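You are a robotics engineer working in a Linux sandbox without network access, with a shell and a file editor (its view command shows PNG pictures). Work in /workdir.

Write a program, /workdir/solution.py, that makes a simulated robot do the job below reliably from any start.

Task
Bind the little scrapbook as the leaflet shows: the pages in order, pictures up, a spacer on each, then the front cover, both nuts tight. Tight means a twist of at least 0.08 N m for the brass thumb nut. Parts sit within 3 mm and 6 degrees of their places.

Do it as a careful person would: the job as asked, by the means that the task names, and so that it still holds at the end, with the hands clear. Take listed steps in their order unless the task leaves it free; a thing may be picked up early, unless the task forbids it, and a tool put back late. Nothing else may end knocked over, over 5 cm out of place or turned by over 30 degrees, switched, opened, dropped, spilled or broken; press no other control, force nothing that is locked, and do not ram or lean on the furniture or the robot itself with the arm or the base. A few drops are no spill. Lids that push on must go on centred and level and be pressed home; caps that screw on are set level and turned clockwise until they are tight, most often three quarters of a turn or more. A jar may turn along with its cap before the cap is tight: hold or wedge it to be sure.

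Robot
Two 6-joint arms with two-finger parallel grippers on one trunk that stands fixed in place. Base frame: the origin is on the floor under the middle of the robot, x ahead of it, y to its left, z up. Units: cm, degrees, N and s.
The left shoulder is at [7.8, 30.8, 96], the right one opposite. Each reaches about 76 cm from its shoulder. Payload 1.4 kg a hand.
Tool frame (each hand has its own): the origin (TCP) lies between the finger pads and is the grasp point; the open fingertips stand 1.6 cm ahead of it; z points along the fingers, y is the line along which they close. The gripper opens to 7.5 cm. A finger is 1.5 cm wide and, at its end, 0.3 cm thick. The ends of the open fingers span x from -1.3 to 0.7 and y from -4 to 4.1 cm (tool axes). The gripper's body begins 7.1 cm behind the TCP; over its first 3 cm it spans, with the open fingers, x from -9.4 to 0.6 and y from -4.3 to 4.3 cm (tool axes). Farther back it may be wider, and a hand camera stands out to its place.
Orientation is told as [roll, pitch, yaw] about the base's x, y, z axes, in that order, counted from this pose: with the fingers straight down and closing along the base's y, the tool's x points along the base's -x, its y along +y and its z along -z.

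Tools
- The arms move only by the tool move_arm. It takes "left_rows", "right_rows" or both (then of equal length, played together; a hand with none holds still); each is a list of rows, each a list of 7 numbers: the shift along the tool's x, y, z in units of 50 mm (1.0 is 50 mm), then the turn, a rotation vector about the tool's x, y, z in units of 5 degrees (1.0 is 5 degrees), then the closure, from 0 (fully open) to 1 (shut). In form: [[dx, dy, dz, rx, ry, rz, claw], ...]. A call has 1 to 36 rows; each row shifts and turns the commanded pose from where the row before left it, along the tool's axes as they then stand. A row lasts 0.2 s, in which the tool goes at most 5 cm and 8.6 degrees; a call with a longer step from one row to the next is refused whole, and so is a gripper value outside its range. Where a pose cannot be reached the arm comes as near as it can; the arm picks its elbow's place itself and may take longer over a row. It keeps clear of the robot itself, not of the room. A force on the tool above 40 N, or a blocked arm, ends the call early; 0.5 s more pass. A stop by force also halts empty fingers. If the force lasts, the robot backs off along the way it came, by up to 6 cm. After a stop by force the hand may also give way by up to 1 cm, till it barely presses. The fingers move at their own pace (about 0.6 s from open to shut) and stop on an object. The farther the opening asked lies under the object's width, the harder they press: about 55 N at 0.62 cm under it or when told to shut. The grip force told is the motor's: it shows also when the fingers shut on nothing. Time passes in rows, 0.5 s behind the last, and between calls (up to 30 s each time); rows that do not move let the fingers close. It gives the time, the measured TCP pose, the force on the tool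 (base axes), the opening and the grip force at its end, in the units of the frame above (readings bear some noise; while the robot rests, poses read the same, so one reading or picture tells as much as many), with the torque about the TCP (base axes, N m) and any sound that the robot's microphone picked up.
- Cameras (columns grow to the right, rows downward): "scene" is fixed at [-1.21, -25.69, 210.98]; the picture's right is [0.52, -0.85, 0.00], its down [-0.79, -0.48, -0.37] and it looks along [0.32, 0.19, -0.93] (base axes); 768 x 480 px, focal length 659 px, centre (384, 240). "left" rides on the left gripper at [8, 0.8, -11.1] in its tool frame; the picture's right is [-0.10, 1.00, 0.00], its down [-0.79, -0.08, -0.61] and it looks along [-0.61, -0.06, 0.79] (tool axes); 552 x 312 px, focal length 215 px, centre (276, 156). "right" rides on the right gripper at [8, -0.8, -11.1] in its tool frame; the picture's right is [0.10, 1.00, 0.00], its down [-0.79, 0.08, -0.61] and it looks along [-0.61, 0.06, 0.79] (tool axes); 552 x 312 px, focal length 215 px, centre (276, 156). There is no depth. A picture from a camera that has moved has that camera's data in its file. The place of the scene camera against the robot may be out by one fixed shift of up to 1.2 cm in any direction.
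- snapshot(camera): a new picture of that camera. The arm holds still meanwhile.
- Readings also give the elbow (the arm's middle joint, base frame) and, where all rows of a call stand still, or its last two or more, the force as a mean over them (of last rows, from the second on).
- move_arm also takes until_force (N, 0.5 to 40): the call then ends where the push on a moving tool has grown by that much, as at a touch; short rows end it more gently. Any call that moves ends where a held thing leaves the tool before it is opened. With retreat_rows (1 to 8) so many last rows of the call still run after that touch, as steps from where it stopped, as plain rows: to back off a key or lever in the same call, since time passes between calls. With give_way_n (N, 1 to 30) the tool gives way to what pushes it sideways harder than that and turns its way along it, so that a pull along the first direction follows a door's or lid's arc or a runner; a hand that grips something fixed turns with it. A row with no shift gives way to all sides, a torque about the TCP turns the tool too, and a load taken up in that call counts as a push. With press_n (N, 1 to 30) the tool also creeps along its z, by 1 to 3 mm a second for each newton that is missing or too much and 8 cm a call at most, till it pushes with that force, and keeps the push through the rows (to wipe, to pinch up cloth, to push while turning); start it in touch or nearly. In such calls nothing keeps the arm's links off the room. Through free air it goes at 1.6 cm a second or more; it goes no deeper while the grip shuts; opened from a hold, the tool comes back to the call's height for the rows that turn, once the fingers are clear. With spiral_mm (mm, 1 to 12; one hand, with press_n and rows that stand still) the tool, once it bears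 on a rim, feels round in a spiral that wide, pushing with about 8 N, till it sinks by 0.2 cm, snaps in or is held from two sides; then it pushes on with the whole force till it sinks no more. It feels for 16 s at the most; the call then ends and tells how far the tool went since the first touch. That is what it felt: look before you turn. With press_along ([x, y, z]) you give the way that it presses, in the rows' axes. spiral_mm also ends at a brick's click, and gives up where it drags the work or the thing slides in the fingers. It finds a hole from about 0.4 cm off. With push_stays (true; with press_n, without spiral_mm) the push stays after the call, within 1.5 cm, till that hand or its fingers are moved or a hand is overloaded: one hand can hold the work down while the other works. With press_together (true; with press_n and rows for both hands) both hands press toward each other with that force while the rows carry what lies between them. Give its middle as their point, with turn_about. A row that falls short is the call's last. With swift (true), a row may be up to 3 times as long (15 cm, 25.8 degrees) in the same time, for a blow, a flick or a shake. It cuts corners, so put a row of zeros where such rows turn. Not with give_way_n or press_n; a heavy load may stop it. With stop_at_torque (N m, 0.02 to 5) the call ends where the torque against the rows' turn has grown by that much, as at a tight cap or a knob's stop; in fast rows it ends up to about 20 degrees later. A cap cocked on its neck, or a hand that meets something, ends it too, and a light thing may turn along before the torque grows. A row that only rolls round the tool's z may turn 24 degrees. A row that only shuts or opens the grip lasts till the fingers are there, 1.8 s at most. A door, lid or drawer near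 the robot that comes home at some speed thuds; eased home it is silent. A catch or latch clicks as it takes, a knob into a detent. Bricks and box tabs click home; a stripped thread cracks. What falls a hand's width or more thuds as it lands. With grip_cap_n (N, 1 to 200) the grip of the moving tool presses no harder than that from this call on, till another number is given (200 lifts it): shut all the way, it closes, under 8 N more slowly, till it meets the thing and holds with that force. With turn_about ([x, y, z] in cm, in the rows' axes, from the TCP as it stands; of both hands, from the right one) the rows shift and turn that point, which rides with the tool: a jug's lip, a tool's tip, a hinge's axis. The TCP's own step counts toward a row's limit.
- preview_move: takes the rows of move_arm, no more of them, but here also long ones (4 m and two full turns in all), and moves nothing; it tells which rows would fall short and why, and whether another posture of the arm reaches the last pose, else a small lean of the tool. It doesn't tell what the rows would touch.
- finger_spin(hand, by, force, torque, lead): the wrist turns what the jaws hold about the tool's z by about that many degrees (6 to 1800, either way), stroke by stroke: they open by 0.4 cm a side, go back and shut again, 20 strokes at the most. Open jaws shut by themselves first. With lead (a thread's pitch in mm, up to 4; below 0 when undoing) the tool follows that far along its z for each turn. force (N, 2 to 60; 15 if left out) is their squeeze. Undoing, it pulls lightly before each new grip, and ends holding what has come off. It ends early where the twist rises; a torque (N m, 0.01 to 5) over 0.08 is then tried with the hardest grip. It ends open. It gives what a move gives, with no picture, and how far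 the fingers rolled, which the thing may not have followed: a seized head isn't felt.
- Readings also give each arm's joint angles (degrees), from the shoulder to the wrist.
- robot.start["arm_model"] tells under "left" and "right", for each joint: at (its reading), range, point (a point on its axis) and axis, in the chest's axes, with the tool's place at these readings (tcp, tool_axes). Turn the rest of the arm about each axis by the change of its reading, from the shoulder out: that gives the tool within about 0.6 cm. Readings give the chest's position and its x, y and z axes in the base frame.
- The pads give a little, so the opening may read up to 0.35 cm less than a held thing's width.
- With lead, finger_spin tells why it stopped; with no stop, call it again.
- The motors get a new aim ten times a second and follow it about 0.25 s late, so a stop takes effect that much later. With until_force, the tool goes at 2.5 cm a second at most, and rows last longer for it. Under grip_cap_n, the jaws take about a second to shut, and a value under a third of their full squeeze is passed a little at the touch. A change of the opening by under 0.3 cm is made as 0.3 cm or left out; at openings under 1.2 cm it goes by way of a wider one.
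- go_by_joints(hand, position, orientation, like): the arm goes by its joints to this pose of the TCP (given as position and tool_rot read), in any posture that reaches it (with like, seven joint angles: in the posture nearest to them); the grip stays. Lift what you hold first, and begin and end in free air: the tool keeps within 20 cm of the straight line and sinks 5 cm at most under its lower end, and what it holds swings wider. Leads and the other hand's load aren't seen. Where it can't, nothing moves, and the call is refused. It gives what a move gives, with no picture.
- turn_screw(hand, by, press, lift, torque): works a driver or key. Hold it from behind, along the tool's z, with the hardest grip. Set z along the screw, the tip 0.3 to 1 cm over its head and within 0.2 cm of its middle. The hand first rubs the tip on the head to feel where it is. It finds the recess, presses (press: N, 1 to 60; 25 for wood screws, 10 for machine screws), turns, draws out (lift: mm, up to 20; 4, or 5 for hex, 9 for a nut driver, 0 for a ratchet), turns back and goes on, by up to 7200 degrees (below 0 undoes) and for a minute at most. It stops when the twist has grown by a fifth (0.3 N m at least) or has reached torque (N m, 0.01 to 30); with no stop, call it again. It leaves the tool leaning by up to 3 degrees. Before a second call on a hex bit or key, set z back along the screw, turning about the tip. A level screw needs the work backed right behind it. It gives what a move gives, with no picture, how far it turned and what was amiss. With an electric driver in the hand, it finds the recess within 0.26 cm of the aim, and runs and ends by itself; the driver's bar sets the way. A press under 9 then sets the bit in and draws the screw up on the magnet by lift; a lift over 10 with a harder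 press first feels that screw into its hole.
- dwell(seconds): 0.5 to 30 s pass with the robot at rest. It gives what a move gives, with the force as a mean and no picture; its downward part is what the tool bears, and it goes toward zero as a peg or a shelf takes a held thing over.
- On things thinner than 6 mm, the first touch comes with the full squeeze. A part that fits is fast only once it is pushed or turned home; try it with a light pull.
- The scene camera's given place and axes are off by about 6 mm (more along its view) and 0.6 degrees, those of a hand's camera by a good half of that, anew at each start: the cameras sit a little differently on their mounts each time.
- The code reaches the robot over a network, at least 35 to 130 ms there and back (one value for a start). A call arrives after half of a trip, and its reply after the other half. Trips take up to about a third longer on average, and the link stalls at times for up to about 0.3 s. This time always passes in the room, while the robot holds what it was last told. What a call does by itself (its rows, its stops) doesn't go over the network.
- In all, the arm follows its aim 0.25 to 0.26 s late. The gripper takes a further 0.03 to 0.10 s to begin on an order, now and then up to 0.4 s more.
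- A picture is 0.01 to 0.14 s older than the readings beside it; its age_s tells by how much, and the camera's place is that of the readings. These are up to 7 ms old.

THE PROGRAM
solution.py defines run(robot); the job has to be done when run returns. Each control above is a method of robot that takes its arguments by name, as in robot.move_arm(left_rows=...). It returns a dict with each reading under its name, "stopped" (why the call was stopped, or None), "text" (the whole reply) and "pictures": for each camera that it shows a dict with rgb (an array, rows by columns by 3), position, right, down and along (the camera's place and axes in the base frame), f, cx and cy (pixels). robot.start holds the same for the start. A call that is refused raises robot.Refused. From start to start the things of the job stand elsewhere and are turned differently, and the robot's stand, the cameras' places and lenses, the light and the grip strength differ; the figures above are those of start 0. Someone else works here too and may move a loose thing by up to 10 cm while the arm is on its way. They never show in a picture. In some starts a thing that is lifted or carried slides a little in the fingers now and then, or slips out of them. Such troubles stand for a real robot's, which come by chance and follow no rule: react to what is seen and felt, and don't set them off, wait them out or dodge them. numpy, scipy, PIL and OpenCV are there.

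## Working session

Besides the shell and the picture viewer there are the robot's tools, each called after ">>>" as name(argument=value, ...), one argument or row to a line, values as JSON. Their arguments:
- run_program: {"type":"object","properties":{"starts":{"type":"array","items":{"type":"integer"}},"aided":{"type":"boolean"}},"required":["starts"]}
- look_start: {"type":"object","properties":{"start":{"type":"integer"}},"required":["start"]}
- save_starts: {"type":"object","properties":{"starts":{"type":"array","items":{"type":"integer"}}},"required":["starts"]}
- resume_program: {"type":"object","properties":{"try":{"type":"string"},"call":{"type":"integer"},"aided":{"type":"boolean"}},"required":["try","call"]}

Start 0 reads:
time_s: 0.0
left_position: [28.66, 42.02, 98.43]
left_tool_rot: [0.6, 1.1, 0.1]
left_contact_force: [-0.2, -1.1, 0.3]
left_wrist_torque: [0.02, 0.03, 0.01]
left_width: 7.5
left_finger_force: 0.0
left_joint angles: [-23.5, 5.8, 0.0, 97.6, 77.2, 91.0, -23.4]
left_elbow: [10.3, 31.91, 122.29]
right_position: [22.98, -50.22, 96.64]
right_tool_rot: [-0.5, 0.1, -0.2]
right_contact_force: [-0.6, -0.3, 0.1]
right_wrist_torque: [-0.01, 0.01, 0.0]
right_width: 7.5
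right_finger_force: 0.1
right_joint angles: [-43.2, 4.7, 0.0, 102.8, 72.2, 90.4, -43.0]
right_elbow: [9.0, -32.79, 122.3]
chest position: [-0.0, -0.0, 96.01]
chest axes: [[1.0, -0.0004, 0.0], [0.0004, 1.0, 0.0], [0.0, 0.0, 1.0]]
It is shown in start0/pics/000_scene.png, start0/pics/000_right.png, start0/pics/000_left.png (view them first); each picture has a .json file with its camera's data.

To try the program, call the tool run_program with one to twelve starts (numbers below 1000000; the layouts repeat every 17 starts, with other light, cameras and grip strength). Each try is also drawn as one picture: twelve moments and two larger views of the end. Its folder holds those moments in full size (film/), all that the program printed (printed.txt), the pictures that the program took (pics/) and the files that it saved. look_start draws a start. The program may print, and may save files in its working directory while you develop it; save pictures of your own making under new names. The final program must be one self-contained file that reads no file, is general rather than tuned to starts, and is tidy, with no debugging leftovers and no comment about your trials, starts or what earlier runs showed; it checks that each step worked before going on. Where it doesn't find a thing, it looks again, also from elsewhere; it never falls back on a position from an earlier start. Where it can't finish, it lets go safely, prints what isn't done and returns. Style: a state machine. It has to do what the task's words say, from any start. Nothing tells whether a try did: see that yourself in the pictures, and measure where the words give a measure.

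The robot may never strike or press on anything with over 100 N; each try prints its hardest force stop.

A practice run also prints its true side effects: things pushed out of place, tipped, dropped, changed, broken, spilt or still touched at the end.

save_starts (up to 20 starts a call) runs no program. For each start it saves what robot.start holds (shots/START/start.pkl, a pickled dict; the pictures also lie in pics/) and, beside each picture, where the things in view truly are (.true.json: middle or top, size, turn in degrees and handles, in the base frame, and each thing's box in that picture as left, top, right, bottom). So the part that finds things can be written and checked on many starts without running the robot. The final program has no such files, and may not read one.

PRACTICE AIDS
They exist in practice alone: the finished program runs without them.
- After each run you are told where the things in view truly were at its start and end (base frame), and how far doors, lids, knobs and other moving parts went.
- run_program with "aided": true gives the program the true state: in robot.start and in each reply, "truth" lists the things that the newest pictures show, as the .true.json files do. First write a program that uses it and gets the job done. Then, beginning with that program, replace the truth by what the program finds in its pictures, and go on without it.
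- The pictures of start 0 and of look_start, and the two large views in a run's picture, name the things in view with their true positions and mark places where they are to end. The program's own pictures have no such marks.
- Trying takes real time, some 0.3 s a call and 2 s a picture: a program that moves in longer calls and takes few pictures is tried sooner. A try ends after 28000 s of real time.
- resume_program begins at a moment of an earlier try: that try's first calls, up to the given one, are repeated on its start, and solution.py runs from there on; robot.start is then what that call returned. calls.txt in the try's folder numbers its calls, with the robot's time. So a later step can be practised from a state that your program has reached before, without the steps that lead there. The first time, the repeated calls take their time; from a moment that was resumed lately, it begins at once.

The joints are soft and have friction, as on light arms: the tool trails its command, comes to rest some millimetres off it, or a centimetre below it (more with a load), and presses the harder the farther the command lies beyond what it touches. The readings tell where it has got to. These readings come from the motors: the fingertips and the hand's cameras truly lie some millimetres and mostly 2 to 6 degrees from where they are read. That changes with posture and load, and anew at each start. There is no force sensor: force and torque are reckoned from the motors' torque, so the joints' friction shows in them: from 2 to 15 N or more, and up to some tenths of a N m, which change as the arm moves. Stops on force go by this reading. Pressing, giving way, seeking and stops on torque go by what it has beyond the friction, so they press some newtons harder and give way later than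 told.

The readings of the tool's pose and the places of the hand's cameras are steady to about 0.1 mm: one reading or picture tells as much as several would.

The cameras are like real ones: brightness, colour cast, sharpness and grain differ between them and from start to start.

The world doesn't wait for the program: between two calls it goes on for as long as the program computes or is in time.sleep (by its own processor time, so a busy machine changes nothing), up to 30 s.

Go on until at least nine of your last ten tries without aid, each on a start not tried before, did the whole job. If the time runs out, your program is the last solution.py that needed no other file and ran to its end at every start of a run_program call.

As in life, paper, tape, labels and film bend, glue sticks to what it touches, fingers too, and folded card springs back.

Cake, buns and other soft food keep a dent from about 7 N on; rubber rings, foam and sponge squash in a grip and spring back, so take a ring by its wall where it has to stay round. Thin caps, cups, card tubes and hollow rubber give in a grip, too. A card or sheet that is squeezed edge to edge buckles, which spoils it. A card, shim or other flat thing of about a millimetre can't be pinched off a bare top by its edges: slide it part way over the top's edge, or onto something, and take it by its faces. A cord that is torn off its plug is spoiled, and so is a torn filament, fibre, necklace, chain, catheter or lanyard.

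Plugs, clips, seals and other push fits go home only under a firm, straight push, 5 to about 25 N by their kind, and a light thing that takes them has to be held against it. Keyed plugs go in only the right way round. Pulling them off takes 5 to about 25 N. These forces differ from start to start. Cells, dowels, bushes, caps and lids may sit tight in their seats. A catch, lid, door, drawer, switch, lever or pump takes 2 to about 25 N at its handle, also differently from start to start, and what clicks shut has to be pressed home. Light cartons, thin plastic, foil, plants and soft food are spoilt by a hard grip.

```bash
cd /workdir; ls -laR . | head -50; cat start0/pics/*.json; nproc; free -g; python3 -c "import cv2, scipy, numpy, sys; print(cv2.__version__, scipy.__version__, numpy.__version__, sys.version)"
```

```text
.:
total 16
drwxr-xr-x  4 agent agent 4096 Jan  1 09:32 .
drwxr-xr-x 22 root  root  4096 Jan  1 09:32 ..
drwxr-xr-x  2 agent agent 4096 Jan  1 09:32 pics
drwxr-xr-x  3 agent agent 4096 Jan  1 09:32 start0

./pics:
total 8
drwxr-xr-x 2 agent agent 4096 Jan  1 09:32 .
drwxr-xr-x 4 agent agent 4096 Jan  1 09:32 ..

./start0:
total 12
drwxr-xr-x 3 agent agent 4096 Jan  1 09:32 .
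drwxr-xr-x 4 agent agent 4096 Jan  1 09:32 ..
drwxr-xr-x 2 agent agent 4096 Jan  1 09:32 pics

./start0/pics:
total 1068
drwxr-xr-x 2 agent agent   4096 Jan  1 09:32 .
drwxr-xr-x 3 agent agent   4096 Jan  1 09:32 ..
-rw-r--r-- 1 agent agent    195 Jan  1  1970 000_left.json
-rw-r--r-- 1 agent agent 249870 Jan  1  1970 000_left.png
-rw-r--r-- 1 agent agent    197 Jan  1  1970 000_right.json
-rw-r--r-- 1 agent agent 268425 Jan  1  1970 000_right.png
-rw-r--r-- 1 agent agent    196 Jan  1  1970 000_scene.json
-rw-r--r-- 1 agent agent 548858 Jan  1  1970 000_scene.png
{"position": [20.81, 42.68, 109.57], "right": [0.0973, 0.9952, 0.009], "down": [0.7974, -0.0833, 0.5977], "along": [0.5956, -0.051, -0.8017], "f": 214.8, "cx": 276.0, "cy": 156.0, "age_s": 0.031}{"position": [14.97, -50.79, 107.76], "right": [-0.0937, 0.9955, -0.0079], "down": [0.7873, 0.079, 0.6113], "along": [0.6093, 0.0511, -0.7913], "f": 214.8, "cx": 276.0, "cy": 156.0, "age_s": 0.047}{"position": [-1.21, -25.69, 210.98], "right": [0.5191, -0.8547, 0.0], "down": [-0.7927, -0.4815, -0.3738], "along": [0.3195, 0.194, -0.9275], "f": 659.4, "cx": 384.0, "cy": 240.0, "age_s": 0.073}2
               total        used        free      shared  buff/cache   available
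Mem:               3           0           3           0           0           3
Swap:              0           0           0
4.12.0 1.16.1 2.3.5 3.13.15 (main, Aug  5 2026, 12:25:43) [GCC 15.3.0]
```

View /workdir/start0/pics/000_scene.png

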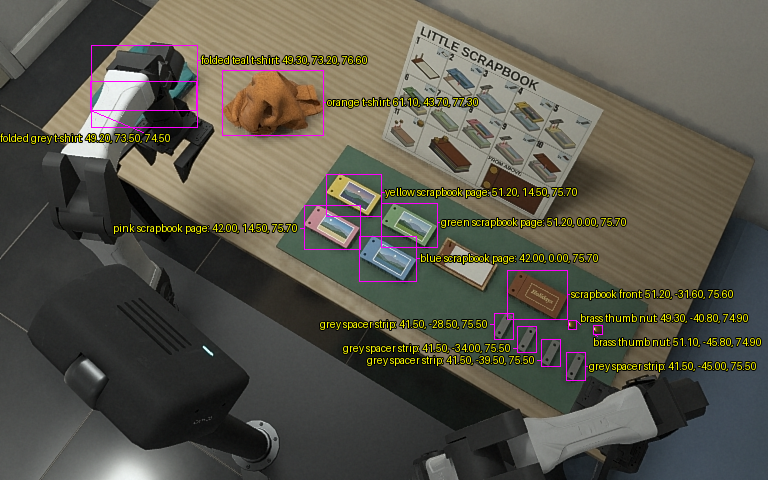

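View /workdir/start0/pics/000_right.png

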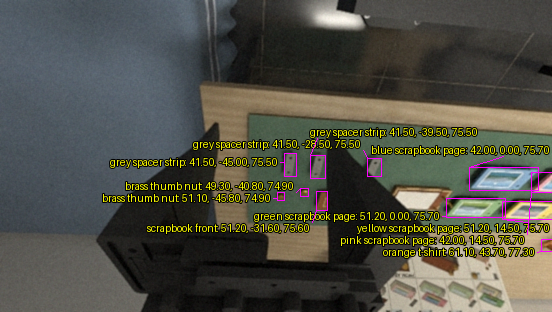

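View /workdir/start0/pics/000_left.png

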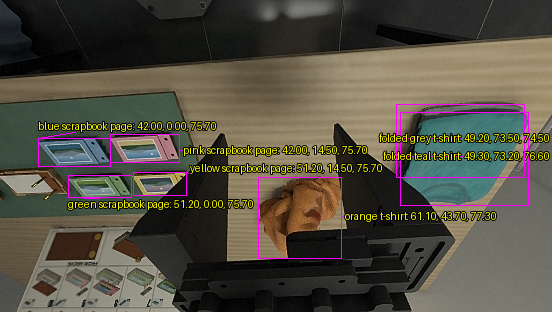

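>>> save_starts(
  starts=[0,1,2,3,4,5,6,7,8,9,10,11,12,13,14,15,16],
)

```text
shots/0: start.pkl, pics/000_scene.true.json, pics/000_right.true.json, pics/000_left.true.json
shots/1: start.pkl, pics/000_scene.true.json, pics/000_right.true.json, pics/000_left.true.json
shots/2: start.pkl, pics/000_scene.true.json, pics/000_right.true.json, pics/000_left.true.json
shots/3: start.pkl, pics/000_scene.true.json, pics/000_right.true.json, pics/000_left.true.json
shots/4: start.pkl, pics/000_scene.true.json, pics/000_right.true.json, pics/000_left.true.json
shots/5: start.pkl, pics/000_scene.true.json, pics/000_right.true.json, pics/000_left.true.json
shots/6: start.pkl, pics/000_scene.true.json, pics/000_right.true.json, pics/000_left.true.json
shots/7: start.pkl, pics/000_scene.true.json, pics/000_right.true.json, pics/000_left.true.json
shots/8: start.pkl, pics/000_scene.true.json, pics/000_right.true.json, pics/000_left.true.json
shots/9: start.pkl, pics/000_scene.true.json, pics/000_right.true.json, pics/000_left.true.json
shots/10: start.pkl, pics/000_scene.true.json, pics/000_right.true.json, pics/000_left.true.json
shots/11: start.pkl, pics/000_scene.true.json, pics/000_right.true.json, pics/000_left.true.json
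shots/12: start.pkl, pics/000_scene.true.json, pics/000_right.true.json, pics/000_left.true.json
shots/13: start.pkl, pics/000_scene.true.json, pics/000_right.true.json, pics/000_left.true.json
shots/14: start.pkl, pics/000_scene.true.json, pics/000_right.true.json, pics/000_left.true.json
shots/15: start.pkl, pics/000_scene.true.json, pics/000_right.true.json, pics/000_left.true.json
shots/16: start.pkl, pics/000_scene.true.json, pics/000_right.true.json, pics/000_left.true.json
```

```bash
cd /workdir; ls shots/0 shots/0/pics; python3 -c "
import json,pickle
d=json.load(open('shots/0/pics/000_scene.true.json'))
print(json.dumps(d,indent=0)[:6000].replace('\n',' '))
s=pickle.load(open('shots/0/start.pkl','rb'))
for k,v in s.items():
    if k!='pictures': print(k,v)
print(s['pictures'].keys(), s['pictures']['scene'].keys())
"
```

```text
shots/0:
pics
start.pkl

shots/0/pics:
000_left.json
000_left.png
000_left.true.json
000_right.json
000_right.png
000_right.true.json
000_scene.json
000_scene.png
000_scene.true.json
{ "time_s": 0.0, "things": [ { "name": "blue scrapbook page", "centre": [ 42.0, 0.0, 75.7 ], "size": [ 11.2, 5.6, 0.5 ], "yaw": -90.0, "tilt": 0, "foot_top_z": [ 75.4, 75.9 ], "box": [ 359, 236, 416, 281 ] }, { "name": "grey spacer strip", "centre": [ 41.5, -28.5, 75.5 ], "size": [ 1.7, 5.6, 0.3 ], "yaw": -90.0, "tilt": 0, "foot_top_z": [ 75.4, 75.7 ], "box": [ 494, 313, 513, 339 ] }, { "name": "yellow scrapbook page", "centre": [ 51.2, 14.5, 75.7 ], "size": [ 11.2, 5.6, 0.5 ], "yaw": -90.0, "tilt": 0, "foot_top_z": [ 75.4, 75.9 ], "box": [ 326, 174, 381, 216 ] }, { "name": "grey spacer strip", "centre": [ 41.5, -34.0, 75.5 ], "size": [ 1.7, 5.6, 0.3 ], "yaw": -90.0, "tilt": 0, "foot_top_z": [ 75.4, 75.7 ], "box": [ 517, 326, 536, 352 ] }, { "name": "green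 scrapbook page", "centre": [ 51.2, 0.0, 75.7 ], "size": [ 11.2, 5.6, 0.5 ], "yaw": -90.0, "tilt": 0, "foot_top_z": [ 75.4, 75.9 ], "box": [ 381, 203, 437, 247 ] }, { "name": "grey spacer strip", "centre": [ 41.5, -39.5, 75.5 ], "size": [ 1.7, 5.6, 0.3 ], "yaw": -90.0, "tilt": 0, "foot_top_z": [ 75.4, 75.7 ], "box": [ 541, 339, 560, 366 ] }, { "name": "pink scrapbook page", "centre": [ 42.0, 14.5, 75.7 ], "size": [ 11.2, 5.6, 0.5 ], "yaw": -90.0, "tilt": 0, "foot_top_z": [ 75.4, 75.9 ], "box": [ 304, 205, 360, 249 ] }, { "name": "grey spacer strip", "centre": [ 41.5, -45.0, 75.5 ], "size": [ 1.7, 5.6, 0.3 ], "yaw": -90.0, "tilt": 0, "foot_top_z": [ 75.4, 75.7 ], "box": [ 566, 352, 585, 380 ] }, { "name": "scrapbook front", "centre": [ 51.2, -31.6, 75.6 ], "size": [ 11.5, 5.8, 0.4 ], "yaw": -90.0, "tilt": 0, "foot_top_z": [ 75.4, 75.8 ], "box": [ 507, 270, 567, 319 ] }, { "name": "brass thumb nut", "centre": [ 49.3, -40.8, 74.9 ], "size": [ 1.6, 1.6, 1.0 ], "yaw": 96.0, "tilt": 0, "foot_top_z": [ 74.4, 75.4 ], "box": [ 568, 320, 576, 329 ] }, { "name": "brass thumb nut", "centre": [ 51.1, -45.8, 74.9 ], "size": [ 1.6, 1.6, 1.0 ], "yaw": 92.0, "tilt": 0, "foot_top_z": [ 74.4, 75.4 ], "box": [ 593, 325, 602, 334 ] }, { "name": "orange t-shirt", "centre": [ 61.1, 43.7, 77.3 ], "corners": [ [ 67.0, 33.2, 74.2 ], [ 65.9, 52.0, 74.1 ], [ 54.6, 54.4, 74.2 ], [ 54.1, 41.3, 74.5 ] ], "top_z": 86.7, "own_corners": [ [ 53.8, 43.7, 73.6 ], [ 61.0, 45.1, 73.6 ], [ 66.4, 34.4, 73.6 ], [ 56.2, 52.1, 73.6 ] ], "lies_open": 0.19, "neck": [ 69.0, 42.7, 74.2 ], "box": [ 222, 70, 323, 135 ] }, { "name": "folded teal t-shirt", "centre": [ 49.3, 73.2, 76.6 ], "size": [ 18.9, 22.9, 2.1 ], "yaw": -89.0, "tilt": 0, "foot_top_z": [ 75.6, 77.7 ], "box": [ 91, 45, 197, 127 ] }, { "name": "folded grey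 t-shirt", "centre": [ 49.2, 73.5, 74.5 ], "size": [ 18.9, 22.9, 2.1 ], "yaw": -91.0, "tilt": 0, "foot_top_z": [ 73.3, 75.7 ], "box": [ 90, 81, 196, 110 ] } ] }
stopped None
text time_s: 0.0
left_position: [28.66, 42.02, 98.43]
left_tool_rot: [0.6, 1.1, 0.1]
left_contact_force: [-0.2, -1.1, 0.3]
left_wrist_torque: [0.02, 0.03, 0.01]
left_width: 7.5
left_finger_force: 0.0
left_joint angles: [-23.5, 5.8, 0.0, 97.6, 77.2, 91.0, -23.4]
left_elbow: [10.3, 31.91, 122.29]
right_position: [22.98, -50.22, 96.64]
right_tool_rot: [-0.5, 0.1, -0.2]
right_contact_force: [-0.6, -0.3, 0.1]
right_wrist_torque: [-0.01, 0.01, 0.0]
right_width: 7.5
right_finger_force: 0.1
right_joint angles: [-43.2, 4.7, 0.0, 102.8, 72.2, 90.4, -43.0]
right_elbow: [9.0, -32.79, 122.3]
chest position: [-0.0, -0.0, 96.01]
chest axes: [[1.0, -0.0004, 0.0], [0.0004, 1.0, 0.0], [0.0, 0.0, 1.0]]
time_s 0.0
left_position [28.66, 42.02, 98.43]
left_tool_rot [0.6, 1.1, 0.1]
left_contact_force [-0.2, -1.1, 0.3]
left_wrist_torque [0.02, 0.03, 0.01]
left_width 7.5
left_finger_force 0.0
left_joint angles [-23.5, 5.8, 0.0, 97.6, 77.2, 91.0, -23.4]
left_elbow [10.3, 31.91, 122.29]
right_position [22.98, -50.22, 96.64]
right_tool_rot [-0.5, 0.1, -0.2]
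right_contact_force [-0.6, -0.3, 0.1]
right_wrist_torque [-0.01, 0.01, 0.0]
right_width 7.5
right_finger_force 0.1
right_joint angles [-43.2, 4.7, 0.0, 102.8, 72.2, 90.4, -43.0]
right_elbow [9.0, -32.79, 122.3]
chest position [-0.0, -0.0, 96.01]
chest axes [[1.0, -0.0004, 0.0], [0.0004, 1.0, 0.0], [0.0, 0.0, 1.0]]
arm_model {'left': {'at': [-23.46, 5.84, 0.0, 97.64, 77.25, 90.97, -23.38], 'range': [[-148.0, 173.0], [-88.0, 118.0], [0.0, 0.0], [2.0, 175.0], [-88.0, 88.0], [2.0, 178.0], [-118.0, 118.0]], 'point': [[6.0, 30.0, -4.09], [7.84, 30.79, 0.0], [7.84, 30.79, 0.0], [10.3, 31.86, 26.26], [33.44, 41.9, 26.39], [36.97, 43.44, 18.94], [33.29, 41.91, 15.46]], 'axis': [[0.0, 0.0, -1.0], [-0.3981, 0.9173, 0.0], [0.0, 0.0, 0.0], [-0.3981, 0.9173, 0.0], [-0.3981, 0.9173, 0.0], [0.9173, 0.3981, -0.0127], [0.0184, -0.0105, 0.9998]], 'slides': [False, False, False, False, False, False, False], 'tcp': [28.65, 42.04, 2.44], 'tool_axes': [[-0.9998, -0.0014, 0.0184], [-0.0012, 0.9999, 0.0105], [-0.0184, 0.0105, -0.9998]]}, 'right': {'at': [-43.15, 4.7, 0.0, 102.83, 72.2, 90.41, -42.99], 'range': [[-148.0, 173.0], [-88.0, 118.0], [0.0, 0.0], [2.0, 175.0], [-88.0, 88.0], [2.0, 178.0], [-118.0, 118.0]], 'point': [[6.0, -30.0, -4.09], [7.46, -31.37, 0.0], [7.46, -31.37, 0.0], [9.04, -32.84, 26.31], [27.4, -50.06, 24.65], [30.3, -52.79, 17.27], [27.42, -50.11, 13.72]], 'axis': [[0.0, 0.0, 1.0], [0.684, 0.7295, 0.0], [0.0, 0.0, 0.0], [0.684, 0.7295, 0.0], [0.684, 0.7295, 0.0], [-0.7295, 0.684, -0.0047], [-0.0014, -0.0084, -1.0]], 'slides': [False, False, False, False, False, False, False], 'tcp': [23.0, -50.21, 0.63], 'tool_axes': [[-1.0, 0.003, 0.0014], [0.0029, 1.0, -0.0084], [-0.0014, -0.0084, -1.0]]}}
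dict_keys(['scene', 'right', 'left']) dict_keys(['position', 'right', 'down', 'along', 'f', 'cx', 'cy', 'age_s', 'rgb'])
```

```bash
cd /workdir; mkdir -p v; python3 -c "
import pickle,cv2,numpy as np
ims=[]
for i in range(17):
    s=pickle.load(open(f'shots/{i}/start.pkl','rb'))
    im=s['pictures']['scene']['rgb'][:,:,::-1].copy()
    cv2.putText(im,str(i),(10,30),0,1,(0,255,255),2)
    ims.append(im)
ims.append(ims[0]*0)
for k in range(3):
    a=ims[k*6:k*6+6]
    cv2.imwrite(f'v/m{k}.png',np.vstack([np.hstack(a[j*2:j*2+2]) for j in range(3)]))
"
```

```text
(no output)
```

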